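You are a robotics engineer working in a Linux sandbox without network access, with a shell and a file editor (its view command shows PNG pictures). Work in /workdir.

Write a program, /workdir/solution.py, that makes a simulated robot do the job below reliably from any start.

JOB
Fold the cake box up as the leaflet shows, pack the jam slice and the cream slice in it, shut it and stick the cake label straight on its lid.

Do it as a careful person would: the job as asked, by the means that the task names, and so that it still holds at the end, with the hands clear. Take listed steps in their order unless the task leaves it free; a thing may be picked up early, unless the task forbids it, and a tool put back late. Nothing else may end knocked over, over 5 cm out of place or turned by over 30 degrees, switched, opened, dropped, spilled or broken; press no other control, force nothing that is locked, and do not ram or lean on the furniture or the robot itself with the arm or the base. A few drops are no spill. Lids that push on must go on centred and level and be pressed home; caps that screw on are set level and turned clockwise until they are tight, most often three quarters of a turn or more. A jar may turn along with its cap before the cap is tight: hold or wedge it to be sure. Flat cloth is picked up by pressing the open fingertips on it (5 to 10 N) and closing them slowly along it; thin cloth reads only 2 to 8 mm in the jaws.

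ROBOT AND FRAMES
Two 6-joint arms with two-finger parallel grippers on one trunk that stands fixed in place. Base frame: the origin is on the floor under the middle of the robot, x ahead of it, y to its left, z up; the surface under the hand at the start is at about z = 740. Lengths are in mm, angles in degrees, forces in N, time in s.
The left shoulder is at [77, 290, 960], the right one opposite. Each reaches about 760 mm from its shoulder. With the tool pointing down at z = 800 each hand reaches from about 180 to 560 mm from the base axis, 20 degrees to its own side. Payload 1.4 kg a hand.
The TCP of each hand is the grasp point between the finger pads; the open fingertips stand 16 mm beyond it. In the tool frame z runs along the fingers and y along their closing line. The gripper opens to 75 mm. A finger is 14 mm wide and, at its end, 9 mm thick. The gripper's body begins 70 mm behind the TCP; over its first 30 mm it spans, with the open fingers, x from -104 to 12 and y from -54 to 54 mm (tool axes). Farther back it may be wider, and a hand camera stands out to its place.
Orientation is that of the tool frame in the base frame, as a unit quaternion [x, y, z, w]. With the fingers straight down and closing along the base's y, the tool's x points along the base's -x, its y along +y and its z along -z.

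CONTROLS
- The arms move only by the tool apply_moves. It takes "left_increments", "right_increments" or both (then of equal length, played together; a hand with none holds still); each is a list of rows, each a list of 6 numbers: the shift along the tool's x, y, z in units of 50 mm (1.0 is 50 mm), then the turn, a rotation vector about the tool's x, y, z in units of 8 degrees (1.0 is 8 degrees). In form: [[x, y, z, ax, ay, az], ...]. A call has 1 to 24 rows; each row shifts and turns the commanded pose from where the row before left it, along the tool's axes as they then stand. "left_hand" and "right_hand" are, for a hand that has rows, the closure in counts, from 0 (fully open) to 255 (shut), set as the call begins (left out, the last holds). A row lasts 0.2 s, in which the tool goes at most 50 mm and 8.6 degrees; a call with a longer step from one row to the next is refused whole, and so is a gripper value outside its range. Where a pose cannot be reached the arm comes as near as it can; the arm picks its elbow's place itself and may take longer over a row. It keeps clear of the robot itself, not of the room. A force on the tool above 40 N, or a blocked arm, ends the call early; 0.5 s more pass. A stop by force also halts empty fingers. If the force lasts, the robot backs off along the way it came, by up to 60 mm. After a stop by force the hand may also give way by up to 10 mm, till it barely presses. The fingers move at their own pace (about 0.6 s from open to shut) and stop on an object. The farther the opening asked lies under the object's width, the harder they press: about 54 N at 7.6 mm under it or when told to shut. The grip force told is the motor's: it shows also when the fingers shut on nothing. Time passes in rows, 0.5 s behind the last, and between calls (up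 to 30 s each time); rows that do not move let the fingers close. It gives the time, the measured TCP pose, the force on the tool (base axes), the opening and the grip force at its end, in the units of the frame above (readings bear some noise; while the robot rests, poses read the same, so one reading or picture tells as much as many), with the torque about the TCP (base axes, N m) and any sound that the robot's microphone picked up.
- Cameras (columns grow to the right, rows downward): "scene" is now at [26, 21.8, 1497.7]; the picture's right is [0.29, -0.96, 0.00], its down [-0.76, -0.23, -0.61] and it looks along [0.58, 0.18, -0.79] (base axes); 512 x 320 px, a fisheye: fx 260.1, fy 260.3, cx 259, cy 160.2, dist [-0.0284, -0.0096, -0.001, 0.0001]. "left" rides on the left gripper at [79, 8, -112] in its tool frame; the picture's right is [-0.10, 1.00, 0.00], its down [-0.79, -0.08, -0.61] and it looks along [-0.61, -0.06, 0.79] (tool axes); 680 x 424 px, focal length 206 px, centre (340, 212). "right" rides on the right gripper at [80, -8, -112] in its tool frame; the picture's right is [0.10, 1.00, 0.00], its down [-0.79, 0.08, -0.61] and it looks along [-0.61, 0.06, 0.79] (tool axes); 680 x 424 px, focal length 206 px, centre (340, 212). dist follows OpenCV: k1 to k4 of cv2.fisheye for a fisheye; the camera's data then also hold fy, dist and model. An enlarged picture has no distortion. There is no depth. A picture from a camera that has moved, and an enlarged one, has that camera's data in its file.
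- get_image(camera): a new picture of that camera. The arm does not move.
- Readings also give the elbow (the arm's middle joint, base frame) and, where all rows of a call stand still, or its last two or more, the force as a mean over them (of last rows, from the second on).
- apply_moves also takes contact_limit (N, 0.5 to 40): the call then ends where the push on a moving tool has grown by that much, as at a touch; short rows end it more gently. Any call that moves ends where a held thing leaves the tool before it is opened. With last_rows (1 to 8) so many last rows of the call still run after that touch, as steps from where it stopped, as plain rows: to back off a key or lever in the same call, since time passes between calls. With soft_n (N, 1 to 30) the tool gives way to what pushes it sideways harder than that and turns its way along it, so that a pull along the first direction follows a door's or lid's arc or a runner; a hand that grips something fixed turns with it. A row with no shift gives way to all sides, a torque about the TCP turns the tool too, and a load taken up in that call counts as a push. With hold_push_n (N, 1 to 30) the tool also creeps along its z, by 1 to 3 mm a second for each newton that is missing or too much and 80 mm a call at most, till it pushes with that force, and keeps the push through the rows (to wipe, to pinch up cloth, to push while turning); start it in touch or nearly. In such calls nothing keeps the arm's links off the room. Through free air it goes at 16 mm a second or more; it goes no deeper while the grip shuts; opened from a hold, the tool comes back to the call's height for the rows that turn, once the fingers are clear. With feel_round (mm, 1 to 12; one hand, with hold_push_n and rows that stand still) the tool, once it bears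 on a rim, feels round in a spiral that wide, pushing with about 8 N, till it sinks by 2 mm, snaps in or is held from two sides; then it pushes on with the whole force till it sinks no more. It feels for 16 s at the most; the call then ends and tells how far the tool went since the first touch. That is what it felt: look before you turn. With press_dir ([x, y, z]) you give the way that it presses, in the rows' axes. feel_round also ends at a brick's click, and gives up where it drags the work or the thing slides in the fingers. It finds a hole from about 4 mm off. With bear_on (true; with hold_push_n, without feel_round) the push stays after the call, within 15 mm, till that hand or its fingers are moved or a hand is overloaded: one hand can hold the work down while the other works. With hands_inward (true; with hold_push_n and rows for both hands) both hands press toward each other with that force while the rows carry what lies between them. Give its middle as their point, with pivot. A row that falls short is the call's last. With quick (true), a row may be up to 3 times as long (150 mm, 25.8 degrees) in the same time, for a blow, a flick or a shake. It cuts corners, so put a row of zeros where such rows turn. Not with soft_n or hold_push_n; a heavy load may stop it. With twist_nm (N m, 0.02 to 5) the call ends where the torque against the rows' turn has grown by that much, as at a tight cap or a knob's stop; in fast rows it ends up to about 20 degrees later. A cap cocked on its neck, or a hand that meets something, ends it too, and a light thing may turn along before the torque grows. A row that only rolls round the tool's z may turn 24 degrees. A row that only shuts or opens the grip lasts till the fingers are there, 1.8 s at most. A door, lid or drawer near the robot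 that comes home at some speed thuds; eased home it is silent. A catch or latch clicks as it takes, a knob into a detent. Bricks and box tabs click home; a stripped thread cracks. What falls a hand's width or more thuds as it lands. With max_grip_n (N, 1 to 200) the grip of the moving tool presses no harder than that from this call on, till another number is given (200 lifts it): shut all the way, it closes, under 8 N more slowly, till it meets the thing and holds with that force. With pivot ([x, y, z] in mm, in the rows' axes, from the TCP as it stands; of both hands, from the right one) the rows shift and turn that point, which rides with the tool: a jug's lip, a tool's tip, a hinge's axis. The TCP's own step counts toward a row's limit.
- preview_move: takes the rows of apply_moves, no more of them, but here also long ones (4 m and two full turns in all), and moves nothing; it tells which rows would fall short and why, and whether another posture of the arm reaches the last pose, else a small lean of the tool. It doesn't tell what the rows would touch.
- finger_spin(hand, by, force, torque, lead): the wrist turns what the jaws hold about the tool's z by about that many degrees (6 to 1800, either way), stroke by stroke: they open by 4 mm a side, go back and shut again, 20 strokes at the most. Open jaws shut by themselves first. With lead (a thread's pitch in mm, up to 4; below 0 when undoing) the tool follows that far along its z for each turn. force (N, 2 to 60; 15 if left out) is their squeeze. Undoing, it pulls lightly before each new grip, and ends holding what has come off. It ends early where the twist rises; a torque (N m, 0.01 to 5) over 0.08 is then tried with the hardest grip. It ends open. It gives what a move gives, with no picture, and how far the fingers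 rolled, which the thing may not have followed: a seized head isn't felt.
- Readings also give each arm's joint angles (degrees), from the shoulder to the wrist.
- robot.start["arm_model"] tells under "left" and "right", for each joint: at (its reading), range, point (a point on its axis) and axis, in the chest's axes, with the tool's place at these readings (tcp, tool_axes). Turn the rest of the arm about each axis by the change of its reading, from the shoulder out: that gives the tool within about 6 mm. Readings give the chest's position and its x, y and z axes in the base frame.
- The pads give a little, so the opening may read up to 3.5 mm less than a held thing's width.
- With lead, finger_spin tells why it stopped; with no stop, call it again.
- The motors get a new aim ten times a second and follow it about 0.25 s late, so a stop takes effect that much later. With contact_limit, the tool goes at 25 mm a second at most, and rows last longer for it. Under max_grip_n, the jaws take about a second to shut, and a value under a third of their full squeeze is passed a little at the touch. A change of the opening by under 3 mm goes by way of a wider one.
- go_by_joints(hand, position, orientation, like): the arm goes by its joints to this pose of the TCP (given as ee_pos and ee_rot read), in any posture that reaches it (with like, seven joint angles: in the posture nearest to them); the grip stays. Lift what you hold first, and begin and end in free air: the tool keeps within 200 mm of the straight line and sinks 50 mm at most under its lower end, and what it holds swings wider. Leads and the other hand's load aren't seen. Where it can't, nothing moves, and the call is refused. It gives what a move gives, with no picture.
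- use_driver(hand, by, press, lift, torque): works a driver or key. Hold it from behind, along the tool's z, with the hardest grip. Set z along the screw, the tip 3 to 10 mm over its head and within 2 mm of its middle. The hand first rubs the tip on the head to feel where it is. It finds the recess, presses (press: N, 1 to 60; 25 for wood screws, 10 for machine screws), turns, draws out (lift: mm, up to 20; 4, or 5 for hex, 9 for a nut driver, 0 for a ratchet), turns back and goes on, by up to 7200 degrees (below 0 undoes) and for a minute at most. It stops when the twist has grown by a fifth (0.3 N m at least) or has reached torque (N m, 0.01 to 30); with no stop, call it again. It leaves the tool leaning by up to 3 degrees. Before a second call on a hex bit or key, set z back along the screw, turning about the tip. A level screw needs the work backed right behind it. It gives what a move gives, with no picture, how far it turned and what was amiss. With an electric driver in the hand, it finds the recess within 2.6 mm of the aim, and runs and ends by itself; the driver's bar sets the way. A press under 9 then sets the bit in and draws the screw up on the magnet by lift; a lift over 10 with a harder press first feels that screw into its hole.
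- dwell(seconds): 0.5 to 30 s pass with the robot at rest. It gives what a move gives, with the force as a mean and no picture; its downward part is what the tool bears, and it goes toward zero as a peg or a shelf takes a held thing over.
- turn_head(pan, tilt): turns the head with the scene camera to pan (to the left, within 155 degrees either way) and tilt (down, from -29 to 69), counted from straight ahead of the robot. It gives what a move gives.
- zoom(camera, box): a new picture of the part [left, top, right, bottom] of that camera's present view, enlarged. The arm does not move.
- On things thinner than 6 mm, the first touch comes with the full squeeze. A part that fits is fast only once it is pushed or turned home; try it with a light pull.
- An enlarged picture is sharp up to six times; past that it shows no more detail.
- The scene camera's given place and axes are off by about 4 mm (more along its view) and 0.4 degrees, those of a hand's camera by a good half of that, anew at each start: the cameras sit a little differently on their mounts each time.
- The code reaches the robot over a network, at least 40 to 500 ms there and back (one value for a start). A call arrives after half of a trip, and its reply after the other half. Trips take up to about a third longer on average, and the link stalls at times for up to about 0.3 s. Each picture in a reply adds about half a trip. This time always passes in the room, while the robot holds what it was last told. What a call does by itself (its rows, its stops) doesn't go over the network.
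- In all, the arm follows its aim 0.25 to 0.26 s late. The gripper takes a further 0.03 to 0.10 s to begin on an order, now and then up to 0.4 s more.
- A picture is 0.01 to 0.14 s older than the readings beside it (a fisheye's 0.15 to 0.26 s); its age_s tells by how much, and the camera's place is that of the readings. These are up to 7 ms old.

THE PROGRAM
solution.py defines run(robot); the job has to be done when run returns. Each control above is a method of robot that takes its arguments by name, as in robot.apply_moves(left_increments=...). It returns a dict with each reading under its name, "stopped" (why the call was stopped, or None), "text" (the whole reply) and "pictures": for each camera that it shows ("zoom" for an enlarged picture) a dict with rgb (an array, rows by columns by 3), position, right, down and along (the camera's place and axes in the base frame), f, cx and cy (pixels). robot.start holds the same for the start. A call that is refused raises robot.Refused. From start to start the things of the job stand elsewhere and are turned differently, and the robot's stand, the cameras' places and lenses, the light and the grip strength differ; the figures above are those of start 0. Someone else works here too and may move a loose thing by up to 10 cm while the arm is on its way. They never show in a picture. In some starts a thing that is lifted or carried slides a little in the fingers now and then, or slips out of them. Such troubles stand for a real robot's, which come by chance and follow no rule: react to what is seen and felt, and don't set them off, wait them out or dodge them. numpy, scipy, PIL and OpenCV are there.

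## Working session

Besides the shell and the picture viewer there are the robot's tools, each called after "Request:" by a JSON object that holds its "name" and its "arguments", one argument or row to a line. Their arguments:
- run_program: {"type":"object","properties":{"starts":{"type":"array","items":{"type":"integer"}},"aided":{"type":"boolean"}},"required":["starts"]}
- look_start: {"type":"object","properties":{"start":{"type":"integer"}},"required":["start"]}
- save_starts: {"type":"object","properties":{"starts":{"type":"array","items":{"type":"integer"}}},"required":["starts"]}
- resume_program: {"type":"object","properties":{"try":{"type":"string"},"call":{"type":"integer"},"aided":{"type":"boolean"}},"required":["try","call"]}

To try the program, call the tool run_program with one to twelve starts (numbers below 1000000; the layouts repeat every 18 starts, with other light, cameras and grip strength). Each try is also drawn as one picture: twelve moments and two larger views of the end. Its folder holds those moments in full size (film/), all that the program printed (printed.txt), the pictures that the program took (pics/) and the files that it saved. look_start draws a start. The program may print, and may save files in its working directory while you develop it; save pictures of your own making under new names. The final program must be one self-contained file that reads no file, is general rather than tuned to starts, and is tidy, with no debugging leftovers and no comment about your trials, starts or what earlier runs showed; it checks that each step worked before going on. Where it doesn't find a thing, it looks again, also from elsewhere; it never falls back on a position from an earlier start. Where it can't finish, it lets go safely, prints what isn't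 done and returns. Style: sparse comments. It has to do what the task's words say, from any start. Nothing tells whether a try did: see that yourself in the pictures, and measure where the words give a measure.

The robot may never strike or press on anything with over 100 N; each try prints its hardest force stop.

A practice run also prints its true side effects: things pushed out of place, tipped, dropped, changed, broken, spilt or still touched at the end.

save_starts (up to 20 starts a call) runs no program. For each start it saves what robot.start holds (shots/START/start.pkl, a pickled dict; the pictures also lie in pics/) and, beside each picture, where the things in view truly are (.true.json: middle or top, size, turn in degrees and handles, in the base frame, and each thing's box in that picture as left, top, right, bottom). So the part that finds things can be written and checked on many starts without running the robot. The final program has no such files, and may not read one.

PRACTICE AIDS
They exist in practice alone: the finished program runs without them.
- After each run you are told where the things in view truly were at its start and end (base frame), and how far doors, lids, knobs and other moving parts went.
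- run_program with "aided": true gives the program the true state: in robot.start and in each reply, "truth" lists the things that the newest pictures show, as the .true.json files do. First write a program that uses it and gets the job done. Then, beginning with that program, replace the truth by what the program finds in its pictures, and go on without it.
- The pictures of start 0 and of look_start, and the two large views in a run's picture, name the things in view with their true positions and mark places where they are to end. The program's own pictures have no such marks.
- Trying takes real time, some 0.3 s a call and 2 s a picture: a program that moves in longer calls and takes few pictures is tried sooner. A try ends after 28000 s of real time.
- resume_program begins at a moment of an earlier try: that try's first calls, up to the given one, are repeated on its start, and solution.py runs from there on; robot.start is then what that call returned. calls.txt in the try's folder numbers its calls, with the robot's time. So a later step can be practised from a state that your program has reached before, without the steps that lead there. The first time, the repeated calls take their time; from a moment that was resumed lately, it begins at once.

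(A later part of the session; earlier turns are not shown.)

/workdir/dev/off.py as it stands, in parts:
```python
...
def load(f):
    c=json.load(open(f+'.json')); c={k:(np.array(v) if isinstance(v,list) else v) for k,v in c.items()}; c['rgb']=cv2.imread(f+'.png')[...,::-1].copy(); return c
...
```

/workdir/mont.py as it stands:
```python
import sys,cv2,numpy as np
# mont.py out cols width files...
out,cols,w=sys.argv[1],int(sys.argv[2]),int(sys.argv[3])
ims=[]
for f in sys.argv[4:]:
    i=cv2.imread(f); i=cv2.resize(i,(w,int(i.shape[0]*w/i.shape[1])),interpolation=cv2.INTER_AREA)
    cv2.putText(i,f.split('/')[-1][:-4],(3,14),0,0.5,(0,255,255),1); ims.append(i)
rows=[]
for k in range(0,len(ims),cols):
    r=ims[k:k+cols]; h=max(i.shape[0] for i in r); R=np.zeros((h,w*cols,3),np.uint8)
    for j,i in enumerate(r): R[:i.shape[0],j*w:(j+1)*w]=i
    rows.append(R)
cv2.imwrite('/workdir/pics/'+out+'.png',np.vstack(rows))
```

```bash
cd /workdir; sed -n 1,104p dev/fake2.py
```

```text
"""dry run of solution.py: python3 dev/fake.py RUN CALL"""
import sys,glob,os,builtins
src=open('/workdir/solution.py').read(); geo=open('/workdir/dev/geo2.py').read()
import pickle
import json
shot=int(sys.argv[1]); call=0; truth={}
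for f in glob.glob(f'/workdir/shots/{shot}/pics/*.true.json'):
    for t in json.load(open(f))['things']: truth[t['name']]=t
last=pickle.load(open(f'/workdir/shots/{shot}/start.pkl','rb'))
EDGE=[268,316,220,262,312,196,316,224,260,268,268,216,220,304,312,316,320,224][shot]
os.makedirs('/tmp/fake',exist_ok=True); os.chdir('/tmp/fake')
say=print; exec(src); exec(geo)
print=lambda *a,**k:None
ALL={}
class Fake:
    class Refused(Exception): pass
    def __init__(s):
        s.cmd={h:(V(*last[h+'_ee_pos']),Rot.from_quat(last[h+'_ee_rot']).as_matrix()) for h in HANDS}; s.q={h:joints(last,h) for h in HANDS}; s.gap={h:last[h+'_finger_gap'] for h in HANDS}; s.n=call; s.start=s.rep()
    def rep(s):
        r=dict(text='',stopped=None,truth=list(truth.values()),clock=0,pictures={})
        for h in HANDS:
            p,R=s.cmd[h]; r.update({h+'_ee_pos':p,h+'_ee_rot':Rot.from_matrix(R).as_quat(),h+'_joint angles':np.insert(s.q[h],2,0),h+'_finger_gap':s.gap[h],h+'_gripper_force':0,h+'_force':[0,0,0],h+'_moment':[0,0,0]})
        return r
    def apply_moves(s,**kw):
        s.n+=1; W={}
        for h in HANDS:
            if h+'_hand' in kw: s.gap[h]=75*(1-kw[h+'_hand']/255)
        N=max(len(kw.get(h+'_increments',[])) for h in HANDS)
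        for i in range(N):
            for h in HANDS:
                if h+'_increments' in kw:
                    r=V(*kw[h+'_increments'][i]); p,R=s.cmd[h]; s.cmd[h]=(p+R@r[:3]*50,R@expm(r[3:]*8))
                    if norm(r[:3])>1.001 or norm(r[3:])>1.075: W['step']=(0,i)
                    s.q[h],e=ik(h,*s.cmd[h],s.q[h]); m=np.minimum(s.q[h]-QLO,QHI-s.q[h])
                    if e>.5 or m.min()<2: W[h+' reach']=min(W.get(h+' reach',(9,)),(round(float(m.min()-e),1),i,list(np.round(s.q[h]).astype(int).tolist())))
            S={h:spheres(h,s.q[h],s.gap[h]) for h in HANDS}; d=clear(*S.values())
            if d[0]<6: W['arms']=min(W.get('arms',(99,)),(round(d[0]),i,*d[1:]))
            for h in HANDS:
                d=deck(S[h])
                if d[0]<12: W[h+' deck']=min(W.get(h+' deck',(99,)),(round(d[0]),i,d[1]))
        s.warn(W); return s.rep()
    def physical(s,aim,T,kw):
        W={}; cur={h:aim[h][:2] for h in HANDS}; q=dict(s.q); gap={h:75*(1-kw[h+'_hand']/255) if h+'_hand' in kw else s.gap[h] for h in HANDS}
        for k in range(max(len(t) for t in T.values())):
            nx={h:T[h][min(k,len(T[h])-1)][:2] if h in T else cur[h] for h in HANDS}
            n=int(max(norm(nx[h][0]-cur[h][0])/25+norm(logm(nx[h][1]@cur[h][1].T))/12 for h in HANDS))+1
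            for f in np.arange(1,n+1)/n:
                S={}
                for h in HANDS:
                    q[h],e=ik(h,cur[h][0]*(1-f)+nx[h][0]*f,expm(logm(nx[h][1]@cur[h][1].T)*f)@cur[h][1],q[h]); S[h]=a=spheres(h,q[h],gap[h])
                    if e>.5: W['P '+h+' reach']=(round(e),k)
                    m=len(WR)+len(BODY); z=a[:m,2]-a[:m,3]-742
                    if z.min()<4: W['P '+h+' table']=min(W.get('P '+h+' table',(99,)),(round(z.min()),k,part(z.argmin())))
                    d=deck(a)
                    if d[0]<4: W['P '+h+' deck']=min(W.get('P '+h+' deck',(99,)),(round(d[0]),k,d[1]))
                    l=truth['cake label']; Bf=rot(Z,l['yaw']); c=np.abs((a[:,:3]-V(*l['centre'][:2],777)-Bf@V(0,49,0))@Bf)-(60,59,38); d=np.linalg.norm(np.maximum(c,0),axis=1)-a[:,3]
                    if d.min()<6: W['P '+h+' feeder']=min(W.get('P '+h+' feeder',(99,)),(round(d.min()),k,part(d.argmin())))
                if 'A' in BOT[0].mem:
                    for h in T:
                        for nm_,v_ in card_hits(*fk(h,q[h])[:2],gap[h],BOT[0].mem['O'],BOT[0].mem['B'],BOT[0].mem['A']).items():
                            if nm_ not in BOT[0].mem.get('touch',()): W[h[0]+'>'+nm_]=min(W.get(h[0]+'>'+nm_,(99,)),(*v_,k))
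                d=clear(*S.values())
                if d[0]<6: W['P arms']=min(W.get('P arms',(99,)),(round(d[0]),k,*d[1:]))
            cur=nx
        s.warn(W)
    def warn(s,W):
        if W:
            f=sys._getframe(); ls=[]
            while f:
                if f.f_code.co_filename=='<string>': ls.append(f'{f.f_code.co_name}:{f.f_lineno-NL}')
                f=f.f_back
            ls=[l for l in ls[::-1] if l.split(':')[0] not in('main','path','move','call','apply_moves','warn','physical','run','go','grip','still','pin','unpin','within_reach','<listcomp>','<dictcomp>','rest','prepare','where','g')]
            ls=ls or['main:0']; D=ALL.setdefault((ls[0].split(':')[0],sum(1 for _ in 'x')*COUNT[ls[0].split(':')[0]]),{}); ln=ls[0].split(':')[1]
            for k,v in W.items():
                if k.startswith('P ') and 'reach' in k: v=(-v[0],)+v[1:]
                if k not in D or v[0]<D[k][0]: D[k]=(*v,'L'+ln)
    def get_image(s,camera): s.n+=1; r=s.rep(); r['pictures']={camera:dict(rgb=np.zeros((424,680,3),np.uint8),position=X,right=X,down=Y,along=Z,f=200,cx=340,cy=212)}; return r
    def zoom(s,**k): return s.get_image('zoom')
    def __getattr__(s,n):
        def f(**k): s.n+=1; return s.rep()
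        return f
NL=0
ang=lambda b,*n:[b.mem.get('A',{}).get(x,0) for x in n]
def where(b,*away):
    if away: aside(b,*away)
    return b.mem['O'],b.mem['B'],lambda u,v,z,O=b.mem['O'],B=b.mem['B']:O+B@V(u,v,z)
peek=close_look=st=lambda *a,**k:None
locate=lambda b,n:b.mem[n]
def main(b):
    t=truth['cake box']; stow(b,*HANDS); b.mem.update(O=V(*t['centre'][:2],740),B=rot(Z,t['yaw']),A={},table=dict(edge=EDGE,foot=EDGE+(368 if shot==7 else 395),wall={0:552,4:592,7:476,14:532,16:624}.get(shot,500))); b.mem['d']=(0,np.eye(3),0)
    for n in(*SLICES,'cake label'): b.mem[n]=(V(*truth[n]['centre'][:2],767 if n in SLICES else 815),truth[n]['yaw'])
    S3=prepare(b)
    if len(sys.argv)>2: rest(b,S3)
import collections; COUNT=collections.Counter()
def counted(n,f):
    def g(*a,**k): COUNT[n]+=1; return f(*a,**k)
    return g
for n in('sideflap','wing','carry','ear','clamp','side','holder','pack'): globals()[n]=counted(n,globals()[n])
BOT=[]; _i=Bot.__init__
def _j(s,r): _i(s,r); BOT.append(s)
Bot.__init__=_j
Bot.settle=lambda *a,**k:None
Bot.save=Bot.dump=lambda s:None
run_=globals()['run']; run_(Fake()); [say(*k,'|',*[a+' '+','.join(map(str,b)).replace(' ','')+';' for a,b in v.items()]) for k,v in ALL.items()]; say('dry run done')
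```

```bash
cd /workdir && for r in runs/06[5-9]_* runs/07[0-4]_*; do echo "== $r"; cat $r/log.txt $r/printed.txt 2>/dev/null | grep -E "^[0-9]+ [0-9]+ (lift|[0-9]+|flap) [lr]ow=" | cut -c1-120 | head -16; done 2>/dev/null | tail -150
```

```text
43 71 155 low=0 lwt=150 liw=-1 | 407 -41 -89.0  [-115  -19   16] [ 4  4 -9]
45 75 flap low=0 lwt=78 liw=5 | 407 -40 -89.0  [-176  -18   77] [0 3 2]
62 104 60 row=0 rwt=17 riw=88 | 347 -3 -91.0  [133 -20  33] [0 0 1]
63 106 155 row=0 rwt=3 riw=149 | 347 -3 -91.0  [115 -20  17] [ -4  -1 -10]
65 110 flap row=0 rwt=7 riw=76 | 347 -3 -91.0  [174 -21  79] [1 3 2]
== runs/070_start0
== runs/070_start1
== runs/070_start14
== runs/070_start16
== runs/070_start4
== runs/070_start7
== runs/071_start3
42 67 42 low=0 lwt=26 liw=18 | 407 -41 -89.0  [-178  -19   37] [ 2  8 -6]
43 69 44 low=0 lwt=18 liw=20 | 408 -46 -90.0  [-157  -20   14] [ 5  2 -4]
44 71 80 low=0 lwt=47 liw=22 | 408 -46 -90.0  [-143  -20   24] [3 6 0]
45 72 120 low=0 lwt=104 liw=19 | 408 -46 -90.0  [-121  -20   24] [2 4 1]
46 74 155 low=0 lwt=142 liw=7 | 408 -46 -90.0  [-114  -21   16] [ 3  4 -9]
48 77 flap low=0 lwt=73 liw=8 | 407 -41 -89.0  [-177  -20   77] [1 5 3]
65 104 42 row=0 rwt=22 riw=17 | 345 -2 -90.0  [180 -19  33] [-4  3 -5]
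66 106 44 row=0 rwt=17 riw=20 | 346 6 -90.0  [154 -18  12] [-3 -1 -3]
67 107 80 row=0 rwt=47 riw=24 | 346 6 -90.0  [140 -18  24] [-3 -5  2]
68 109 120 row=0 rwt=97 riw=20 | 346 6 -90.0  [119 -18  25] [-1  1  2]
69 110 155 row=0 rwt=131 riw=12 | 346 5 -90.0  [113 -18  16] [ -1   3 -10]
71 114 flap row=0 rwt=70 riw=8 | 345 0 -90.0  [176 -22  79] [0 7 2]
== runs/072_start3
== runs/073_start0
62 94 42 row=0 rwt=28 riw=15 | 427 -37 -119.0  [173 -17  30] [ 0  2 -1]
63 96 44 row=0 rwt=24 riw=12 | 430 -32 -119.0  [155 -21  12] [-5  2 -5]
64 97 80 row=0 rwt=56 riw=14 | 430 -32 -119.0  [140 -21  23] [-1  3  0]
65 99 120 row=0 rwt=101 riw=12 | 430 -32 -119.0  [120 -21  25] [-1  2  3]
66 101 155 row=0 rwt=146 riw=2 | 430 -32 -119.0  [110 -19  15] [ 0  4 -9]
68 105 flap row=0 rwt=75 riw=3 | 429 -33 -119.0  [175 -21  78] [2 3 3]
91 138 42 low=0 lwt=26 liw=18 | 340 -8 -90.0  [-178  -18   35] [ 3  6 -5]
92 139 44 low=0 lwt=25 liw=18 | 340 -8 -90.0  [-159  -16   16] [ 9  1 -6]
93 141 80 low=0 lwt=66 liw=17 | 340 -9 -90.0  [-141  -17   24] [ 2  3 -1]
94 142 120 low=0 lwt=112 liw=13 | 340 -9 -90.0  [-121  -18   25] [1 4 1]
95 144 155 low=0 lwt=144 liw=4 | 340 -9 -90.0  [-113  -18   16] [  2   3 -10]
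97 148 flap low=0 lwt=74 liw=6 | 340 -9 -90.0  [-176  -18   79] [ 0 -2  2]
== runs/073_start10
62 92 42 low=0 lwt=19 liw=15 | 428 -32 -57.0  [-181  -19   27] [ 7 -2 -5]
== runs/073_start14
62 105 42 low=0 lwt=1 liw=-1 | 442 21 -96.0  [-171  -17   35] [-5 11 -2]
63 107 44 low=0 lwt=1 liw=-1 | 442 21 -96.0  [-151  -17   13] [ 3 -4 -1]
64 109 80 low=0 lwt=1 liw=-1 | 442 21 -96.0  [-132  -18   33] [ 3 -7  2]
65 110 120 low=0 lwt=1 liw=-1 | 442 21 -96.0  [-113  -22   27] [ 2 -7  2]
66 112 155 low=0 lwt=2 liw=-1 | 442 21 -96.0  [-112  -20   10] [ 0  4 -6]
68 117 flap low=0 lwt=2 liw=-1 | 442 21 -96.0  [-175  -19   80] [0 6 2]
91 151 42 row=0 rwt=26 riw=17 | 442 22 -96.0  [177 -19  37] [-2  5 -4]
92 152 44 row=0 rwt=22 riw=16 | 441 26 -95.0  [156 -18  14] [-5 -1 -3]
93 154 80 row=0 rwt=44 riw=17 | 441 26 -95.0  [146 -18  23] [-5  5  0]
94 156 120 row=0 rwt=111 riw=14 | 441 26 -95.0  [119 -19  23] [-2  0  3]
95 157 155 row=0 rwt=145 riw=4 | 441 26 -95.0  [113 -19  16] [-2  2 -8]
97 162 flap row=0 rwt=75 riw=5 | 441 25 -95.0  [176 -20  78] [-2  8  3]
== runs/073_start3
62 89 42 low=0 lwt=25 liw=17 | 407 -41 -89.0  [-179  -19   36] [ 3  7 -5]
63 90 44 low=0 lwt=22 liw=16 | 408 -46 -90.0  [-156  -18   14] [ 4  4 -5]
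64 92 80 low=0 lwt=52 liw=16 | 408 -46 -90.0  [-143  -20   24] [3 4 0]
65 93 120 low=0 lwt=108 liw=14 | 408 -46 -90.0  [-120  -20   24] [1 1 1]
66 95 155 low=0 lwt=144 liw=5 | 408 -46 -90.0  [-113  -20   16] [ 2  2 -9]
68 98 flap low=0 lwt=74 liw=5 | 408 -44 -90.0  [-176  -19   79] [1 1 2]
91 129 42 row=0 rwt=24 riw=17 | 345 23 -90.0  [177 -18  34] [-2  6 -5]
92 130 44 row=0 rwt=20 riw=20 | 346 26 -90.0  [155 -20  14] [-4  5 -6]
93 132 80 row=0 rwt=52 riw=23 | 346 26 -90.0  [141 -21  24] [-2  1 -1]
94 133 120 row=0 rwt=105 riw=17 | 346 26 -90.0  [119 -20  25] [0 4 1]
95 135 155 row=0 rwt=139 riw=3 | 346 26 -90.0  [113 -20  17] [-3  2 -9]
97 139 flap row=0 rwt=70 riw=8 | 346 25 -90.0  [174 -20  78] [1 2 3]
== runs/073_start5
53 84 42 low=0 lwt=0 liw=-0 | 320 -40 -117.0  [-171  -18   35] [-5  8 -2]
54 85 44 low=0 lwt=0 liw=-0 | 320 -40 -117.0  [-153  -17   13] [ 1  2 -2]
55 87 80 low=0 lwt=0 liw=-0 | 320 -40 -117.0  [-131  -20   30] [-1  2  1]
56 88 120 low=0 lwt=0 liw=-0 | 320 -40 -117.0  [-112  -21   26] [ 1 -2  2]
57 90 155 low=0 lwt=0 liw=-0 | 320 -40 -117.0  [-112  -18    9] [ 0  0 -5]
59 94 flap low=0 lwt=0 liw=-0 | 320 -39 -117.0  [-177  -19   76] [-1  6  3]
== runs/073_start7
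62 95 42 row=0 rwt=0 riw=0 | 379 -127 55.0  [170  17  34] [ 32 -66  -1]
63 97 44 row=0 rwt=0 riw=-0 | 379 -127 55.0  [153  21  11] [  2 -10  -2]
64 99 80 row=0 rwt=0 riw=-0 | 379 -127 55.0  [130  16  37] [-1  2  0]
65 100 120 row=0 rwt=0 riw=-0 | 379 -127 55.0  [110  19  29] [-19  71   0]
66 102 155 row=0 rwt=0 riw=-0 | 379 -127 55.0  [108  21   8] [  25 -112   -8]
68 107 flap row=0 rwt=0 riw=-0 | 380 -127 55.0  [177  19  85] [  6 -37   7]
102 163 42 row=0 rwt=0 riw=0 | 379 -127 55.0  [171  15  36] [ 27 -56  -1]
103 165 44 row=0 rwt=0 riw=0 | 379 -127 55.0  [149  19  13] [ 18 -44  -4]
104 166 80 row=0 rwt=0 riw=-0 | 379 -127 55.0  [131  13  39] [-52 134   0]
105 168 120 row=0 rwt=0 riw=-0 | 379 -127 55.0  [109  20  28] [-3  9  0]
106 170 155 row=0 rwt=0 riw=-0 | 379 -127 55.0  [107  24   8] [  38 -172  -10]
108 174 flap row=0 rwt=0 riw=-0 | 379 -127 55.0  [178  15  85] [-2 11 -3]
== runs/074_start0
62 98 lift row=0 rwt=24 riw=17 | 426 -37 -119.0  [176 -17  30] [ 0  1 -1]
63 100 44 row=0 rwt=18 riw=17 | 429 -33 -119.0  [158 -20  12] [-10  -1  -7]
64 102 80 row=0 rwt=26 riw=18 | 431 -32 -119.0  [151 -20  18] [-12  -1   2]
65 103 120 row=0 rwt=32 riw=22 | 437 -28 -120.0  [140 -20  21] [-19   2  -8]
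== runs/074_start10
62 95 lift low=0 lwt=19 liw=22 | 427 -32 -57.0  [-180  -16   31] [ 6 -1 -4]
63 96 44 low=0 lwt=7 liw=14 | 431 -37 -57.0  [-174  -19    7] [ 24  -4 -17]
64 98 80 low=0 lwt=46 liw=23 | 433 -43 -57.0  [-138  -16   25] [ 1 -1  9]
65 100 120 low=0 lwt=82 liw=22 | 433 -43 -57.0  [-120  -16   29] [6 1 4]
66 101 155 low=0 lwt=117 liw=17 | 433 -43 -57.0  [-115  -14   10] [ 3 -1 -5]
68 105 flap low=0 lwt=58 liw=9 | 430 -37 -57.0  [-178  -18   77] [2 0 4]
93 136 lift row=0 rwt=20 riw=20 | 347 87 -90.0  [176 -19  31] [ 0  1 -2]
94 138 44 row=0 rwt=14 riw=23 | 346 91 -89.0  [159 -19  13] [-8 -1 -4]
95 139 80 row=0 rwt=34 riw=25 | 346 91 -89.0  [150 -20  23] [-10   0  -1]
96 141 120 row=0 rwt=104 riw=21 | 346 91 -89.0  [123 -20  24] [-3  2  1]
97 142 155 row=0 rwt=145 riw=4 | 346 91 -89.0  [115 -21  16] [ -4   2 -11]
99 146 flap row=0 rwt=74 riw=10 | 347 90 -89.0  [178 -16  78] [ 1 -8  2]
== runs/074_start14
60 107 lift low=0 lwt=17 liw=20 | 442 21 -96.0  [-181  -20   33] [ 0  7 -3]
61 109 44 low=0 lwt=14 liw=23 | 441 20 -96.0  [-160  -18   13] [ 6 -3 -2]
62 111 80 low=0 lwt=58 liw=23 | 441 20 -96.0  [-141  -19   26] [ 5 -5  2]
63 112 120 low=0 lwt=110 liw=19 | 441 20 -96.0  [-120  -18   24] [1 3 1]
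64 114 155 low=0 lwt=140 liw=6 | 441 20 -96.0  [-114  -19   17] [ 2  2 -8]
66 119 flap low=0 lwt=72 liw=9 | 441 20 -96.0  [-177  -20   79] [0 3 1]
91 155 lift row=0 rwt=18 riw=17 | 356 -6 -90.0  [182 -18  32] [-3  3 -4]
92 156 44 row=0 rwt=20 riw=17 | 356 -4 -90.0  [160 -19  14] [-8  1 -6]
93 158 80 row=0 rwt=27 riw=19 | 356 -4 -89.0  [154 -18  21] [-12  -2  -1]
94 159 120 row=0 rwt=108 riw=16 | 356 -3 -89.0  [121 -18  24] [-2 -1  1]
95 161 155 row=0 rwt=145 riw=3 | 356 -3 -89.0  [115 -18  17] [ -3   1 -10]
97 165 flap row=0 rwt=75 riw=7 | 356 -4 -89.0  [176 -19  80] [0 2 2]
== runs/074_start2
62 102 lift low=0 lwt=24 liw=19 | 313 -47 -83.0  [-179  -18   35] [ 7  0 -6]
63 104 44 low=0 lwt=14 liw=31 | 313 -49 -83.0  [-159  -21   15] [11  0 -9]
64 105 80 low=0 lwt=41 liw=46 | 313 -49 -83.0  [-142  -20   25] [ 5 -3  1]
65 106 120 low=0 lwt=80 liw=43 | 313 -49 -83.0  [-123  -20   25] [4 2 1]
66 108 155 low=0 lwt=126 liw=24 | 313 -49 -83.0  [-114  -19   17] [  5   3 -12]
68 112 flap low=0 lwt=64 liw=21 | 313 -48 -83.0  [-178  -19   81] [3 4 1]
93 147 lift row=0 rwt=16 riw=27 | 340 8 -90.0  [179 -19  36] [-3  5 -6]
94 148 44 row=0 rwt=13 riw=28 | 340 8 -90.0  [160 -17  16] [-11  -3  -7]
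95 150 80 row=0 rwt=26 riw=56 | 340 9 -89.0  [145 -17  25] [-6 -1 -2]
96 151 120 row=0 rwt=68 riw=67 | 340 9 -89.0  [120 -17  25] [-1  0  1]
97 153 155 row=0 rwt=98 riw=56 | 340 9 -89.0  [115 -17  19] [ -4   2 -13]
99 157 flap row=0 rwt=49 riw=34 | 340 8 -89.0  [176 -19  80] [0 3 1]
== runs/074_start5
53 87 lift low=0 lwt=18 liw=16 | 320 -40 -117.0  [-182  -17   31] [ 1  5 -2]
54 88 44 low=0 lwt=10 liw=13 | 317 -41 -118.0  [-176  -15   14] [ 9  2 -5]
55 90 80 low=0 lwt=30 liw=60 | 317 -41 -118.0  [-140  -16   35] [ 3 -3 -3]
56 91 120 low=0 lwt=28 liw=110 | 317 -41 -118.0  [-119  -19   24] [2 0 1]
57 93 155 low=0 lwt=10 liw=141 | 317 -41 -118.0  [-117  -19   18] [ 3  2 -9]
59 97 flap low=0 lwt=12 liw=73 | 317 -40 -119.0  [-175  -21   78] [0 1 2]
== runs/074_start7
67 102 lift row=0 rwt=28 riw=16 | 379 -127 55.0  [171  21  29] [ 13 -25  -1]
68 104 44 row=0 rwt=21 riw=15 | 379 -127 55.0  [170  18  20] [  4 -23  -6]
69 105 80 row=0 rwt=77 riw=16 | 379 -127 55.0  [136  18  33] [ 10 -27  -2]
70 107 120 row=0 rwt=113 riw=13 | 379 -127 55.0  [116  20  29] [ 14 -56  -2]
71 109 155 row=0 rwt=141 riw=7 | 379 -127 55.0  [109  20  19] [  3 -16  -8]
73 113 flap row=0 rwt=74 riw=6 | 379 -127 55.0  [178  21  78] [ 0 -3  2]
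107 166 lift low=0 lwt=22 liw=15 | 343 -9 -90.0  [-181  -21   32] [ 3  5 -4]
108 168 44 low=0 lwt=21 liw=15 | 343 -13 -90.0  [-159  -20   12] [ 6  2 -6]
109 170 80 low=0 lwt=55 liw=15 | 343 -13 -90.0  [-144  -20   24] [4 2 0]
110 171 120 low=0 lwt=106 liw=13 | 343 -13 -90.0  [-122  -20   25] [3 0 1]
111 173 155 low=0 lwt=146 liw=3 | 343 -13 -90.0  [-114  -21   15] [  2   4 -10]
113 177 flap low=0 lwt=75 liw=4 | 342 -10 -90.0  [-177  -20   79] [1 4 2]
```

```bash
cd /workdir && cat dev/tr.py dev/pk.py dev/off.py; python3 - <<'E'
import pickle,numpy as np
np.set_printoptions(precision=1,suppress=True,linewidth=200)
H=pickle.load(open('runs/075_start0/hist.pkl','rb'))
for n,name,kw,cmd,r,p in H:
    if 333<=n<=348 and 'right_force' in r: print(n,name,{k:(len(v) if isinstance(v,list) else v) for k,v in kw.items()},r['right_ee_pos'],np.round(cmd['right'][0]),r['right_force'],r['right_moment'],np.round(r['right_joint angles']),r['left_force'])
E
head -3 runs/075_start5/log.txt runs/075_start2/log.txt | cut -c1-200; ls runs/075_start0/pics | wc -l
```

```text
import sys,pickle,numpy as np
run,lo,hi=sys.argv[1].split(':'); H=pickle.load(open('/workdir/runs/'+run.replace('/','_start')+'/hist.pkl','rb')); names=sys.argv[2:]
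for n,name,kw,cmd,r,pics in H:
    if int(lo)<=n<=int(hi):
        T={''.join(w[0] for w in t['name'].replace('cake box ','').split()):t for t in r.get('truth',[])}; c=T.get('cb',{})
        print(n,name[:5],''.join(k[0] for k in kw if 'incr' in k),c.get('centre'),c.get('yaw'),c.get('tilt'),*[f"{k}={T[k]['now']:.0f}" for k in names if k in T],r.get('left_finger_gap'),r.get('right_finger_gap'))
import sys,os
exec(open('/workdir/dev/lib2.py').read()); exec(open('/workdir/dev/off.py').read())
# pk.py cols width run:lo:hi[:tag] ...
fs=[]
for a in sys.argv[3:]:
    run,lo,hi,*tag=a.split(':'); run='/workdir/runs/'+run.replace('/','_start'); P=pictures(run); M=pickle.load(open(run+'/marks.pkl','rb'))[0]
    for n,t,*_ in M:
        if int(lo)<=n<=int(hi) and(not tag or tag[0] in t): fs.append(P[n]['file']+'.png'); print(n,t,end='; ')
os.system(f'python3 /workdir/mont.py m {sys.argv[1]} {sys.argv[2]} '+' '.join(fs))
import json,glob,sys,pickle
def load(f):
    c=json.load(open(f+'.json')); c={k:(np.array(v) if isinstance(v,list) else v) for k,v in c.items()}; c['rgb']=cv2.imread(f+'.png')[...,::-1].copy(); return c
def shot_truth(s):
    T={}
    for f in glob.glob(f'/workdir/shots/{s}/pics/*.true.json'):
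        for t in json.load(open(f))['things']: T[t['name']]=t
    return T
def pictures(run):
    hist=pickle.load(open(run+'/hist.pkl','rb')); files=sorted(f[:-4] for f in glob.glob(run+'/pics/*.png') if '/000_' not in f); out={}; last=None; k=0
    for n,name,kw,cmd,r,pics in hist:
        if 'left_ee_pos' in r: last=r
        if pics: out[n]=dict(n=n,cam=kw.get('camera'),zoom=name=='zoom',file=files[k],last=last,truth=r.get('truth',[]),cmd=cmd); k+=1
    return out
333 apply_moves {'left_increments': 4} [355.4, -111.5, 840.3] [ 355. -110.  843.] [0.1, 0.2, -1.4] [0.02, -0.01, 0.0] [ 34.  17.   0. 118.  27. 101.  29.] [-3.4, 3.0, -2.3]
334 apply_moves {'left_increments': 11, 'right_increments': 11} [298.5, -285.2, 921.6] [ 299. -285.  924.] [-2.2, 0.0, -1.6] [0.04, -0.04, -0.03] [  3.   5.   0. 113.  63.  89.   1.] [-0.3, -1.0, -1.1]
337 apply_moves {'right_increments': 8, 'right_hand': 255} [346.2, -54.8, 764.3] [347. -55. 763.] [-1.3, -1.2, 0.5] [-0.03, 0.06, 0.11] [ 33.  28.   0. 132. -10.  81.  36.] [1.0, 0.1, -0.1]
338 apply_moves {'right_increments': 1} [346.6, -57.0, 762.2] [349. -56. 762.] [-1.8, -0.8, 3.6] [-0.07, -0.01, -0.07] [ 32.  28.   0. 132. -10.  81.  36.] [0.5, -0.7, 0.2]
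340 apply_moves {'right_increments': 5} [344.8, -59.1, 756.2] [312. -87. 726.] [-1.2, -1.3, 13.8] [-0.09, 0.0, 0.01] [ 32.  29.   0. 132. -10.  81.  36.] [0.5, -0.6, -0.7]
342 apply_moves {'left_increments': 5, 'left_hand': 112} [344.7, -58.9, 756.2] [312. -87. 726.] [-1.7, -0.6, 13.2] [-0.12, 0.02, -0.03] [ 32.  29.   0. 132. -10.  81.  36.] [0.4, 0.5, 2.4]
343 apply_moves {'left_increments': 1} [344.6, -58.8, 756.2] [312. -87. 726.] [-1.6, -0.6, 14.5] [-0.05, -0.05, -0.06] [ 32.  29.   0. 132. -10.  81.  36.] [0.8, -0.8, 0.2]
345 apply_moves {'left_increments': 3} [344.6, -58.8, 756.2] [312. -87. 726.] [-1.7, -1.8, 13.6] [-0.07, 0.03, -0.02] [ 32.  29.   0. 132. -10.  81.  36.] [-4.7, 1.6, 2.2]
346 apply_moves {'left_increments': 1, 'left_hand': 255, 'max_grip_n': 25} [347.7, -51.3, 763.3] [348. -51. 763.] [-0.1, 0.5, -0.3] [0.05, -0.01, 0.05] [ 32.  29.   0. 132. -12.  80.  36.] [1.2, 0.1, -0.9]
347 apply_moves {'left_increments': 7} [349.1, -53.9, 762.5] [348. -51. 763.] [-0.9, -0.2, 1.4] [0.12, -0.04, 0.0] [ 32.  29.   0. 132. -12.  80.  36.] [-4.1, 5.9, -0.2]
348 apply_moves {'left_increments': 3} [348.6, -53.6, 762.3] [348. -51. 763.] [-0.6, -1.0, 0.8] [0.1, -0.08, 0.04] [ 32.  29.   0. 132. -12.  80.  36.] [-1.7, -0.1, 1.5]
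==> runs/075_start5/log.txt <==
box 0.91 [326.9 -38.2 740. ] -117.50488466757123 {'edge': 196.0, 'foot': 548.0, 'wall': 496.0, 'level': -0.07361173629760742}
jam slice 0.75 [241.9 157.4 767. ] -87 ([238.0, 159.0, 753.0], -88.0)
cream slice 0.57 [380.2 384.8 767. ] 70 ([375.0, 386.0, 753.0], 69.0)

==> runs/075_start2/log.txt <==
box 0.96 [311.4 -44.8 740. ] -83.43584645637124 {'edge': 216.0, 'foot': 580.0, 'wall': 492.0, 'level': -0.05480813980102539}
jam slice 0.67 [419.8 278.9 767. ] -59 ([420.0, 278.0, 753.0], -59.0)
cream slice 0.61 [435.9 151.  767. ] 60 ([436.0, 150.0, 753.0], 60.0)
170
```

```bash
cd /workdir && python3 dev/pk.py 4 440 075/0:303:346 && cat dev/geo2.py
```

```text
305 ears_down; 310 peek left ears_down; 332 peek right side; 335 rest; 336 holder; 339 peek right pin; 341 side; 344 peek left side; def links(h,q):
    m=V(1,1 if h=='left' else -1,1); pts=JP*m; ax=JA*(m if h=='left' else -m); R=np.eye(3); F=[]
    for j in range(6):
        Q=expm(ax[j]*(q[j]-Q0[j])); o=pts[j].copy()
        pts[j:]=(pts[j:]-o)@Q.T+o; ax[j:]=ax[j:]@Q.T; R=Q@R
        F.append((o,R*m))
    return F[2:]
WR=[(0,0,0,0,40),(0,60,0,30,38),(0,120,0,50,36),(0,180,5,55,37),(0,245,0,60,35),(1,1,-35,-13,30),(1,1,20,0,30),(1,63,1,-50,39),(1,68,-5,-76,34),(1,74,0,-81,31),(2,-31,-10,-6,27),(2,-45,-3,-16,31),(2,20,8,5,43)]
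BODY=[(x,y,z,5) for x in np.linspace(-101,8,8) for y in np.linspace(-48,48,7) for z in(-76,-98) if abs(y)<(45 if x<-90 else 99)]+[(-44,0,-115,32),(-44,0,-135,32)]+[(79+a,b,-112+c,8) for a in(-10,10) for b in(-12,12) for c in(-12,8)]+[(52,0,-122,9),(25,0,-115,9)]
FING=[(x,y,z,3) for z in np.linspace(13,-68,10) for x in np.linspace(4.5,-4.5-.8*(13-z),5) for y in(3,5+.06*(13-z))]
def spheres(h,q,gap):
    F=links(h,q); p,R=fk(h,q)[:2]; W=np.array([[*(F[l][0]+F[l][1]@V(x,y,z)),r] for l,x,y,z,r in WR])
    f=np.array(FING); T=np.vstack([BODY,f+(0,gap/2,0,0),(f+(0,gap/2,0,0))*(1,-1,1,1)])
    return np.vstack([W,np.c_[p+T[:,:3]@R.T,T[:,3]]])
def clear(a,b):
    d=np.linalg.norm(a[:,None,:3]-b[None,:,:3],axis=-1)-a[:,3][:,None]-b[:,3]; i,j=np.unravel_index(d.argmin(),d.shape); return d[i,j],part(i),part(j)
def part(i): return 'arm%d'%WR[i][0] if i<len(WR) else 'cam' if len(WR)+len(BODY)-10<=i<len(WR)+len(BODY) else 'body' if i<len(WR)+len(BODY) else 'fing'
def deck(a):
    d=np.hypot(np.maximum(a[:,0]-166,0),np.maximum(a[:,2]-866,0))-a[:,3]; return d.min(),part(d.argmin())
FTIP=[(x,y,z,1.5) for z in np.linspace(14.5,-68,22) for x in np.linspace(6,-6-.8*(14.5-z),int(3+(14.5-z)/7)) for y in(1.5,6.5+.3*(14.5-z))]
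def hand_cloud(p,R,gap):
    f=np.array(FTIP); T=np.vstack([BODY,f+(0,gap/2,0,0),(f+(0,gap/2,0,0))*(1,-1,1,1)])
    return p+T[:,:3]@R.T,T
def card_hits(p,R,gap,O,B,A,margin=2,skip=8):
    P,T=hand_cloud(p,R,gap); P=(P-O)@B; out={}
    for name,(Q,t) in fold(A).items():
        poly=np.array(PANELS[name][3],float); L=(P-t)@Q; a=poly; d=np.roll(poly,-1,0)-a; ok=(d**2).sum(1)>0; a,d=a[ok],d[ok]
        w=L[:,None,:2]-a; s=np.clip((w*d).sum(-1)/(d*d).sum(-1),0,1); e=np.linalg.norm(w-s[...,None]*d,axis=-1).min(1)
        cr=((a[:,1]>L[:,1:2])!=(a[:,1]+d[:,1]>L[:,1:2]))&(w[...,0]<w[...,1]*d[:,0]/np.where(d[:,1]==0,1e-9,d[:,1])); e[cr.sum(1)%2==1]=0
        D=np.hypot(e,L[:,2])-.75-T[:,3]; D[T[:,2]>16-skip]=99; i=D.argmin()
        if D[i]<margin: out[name]=(int(round(D[i])),'up%d'%(16-T[i,2]))
    return out
```

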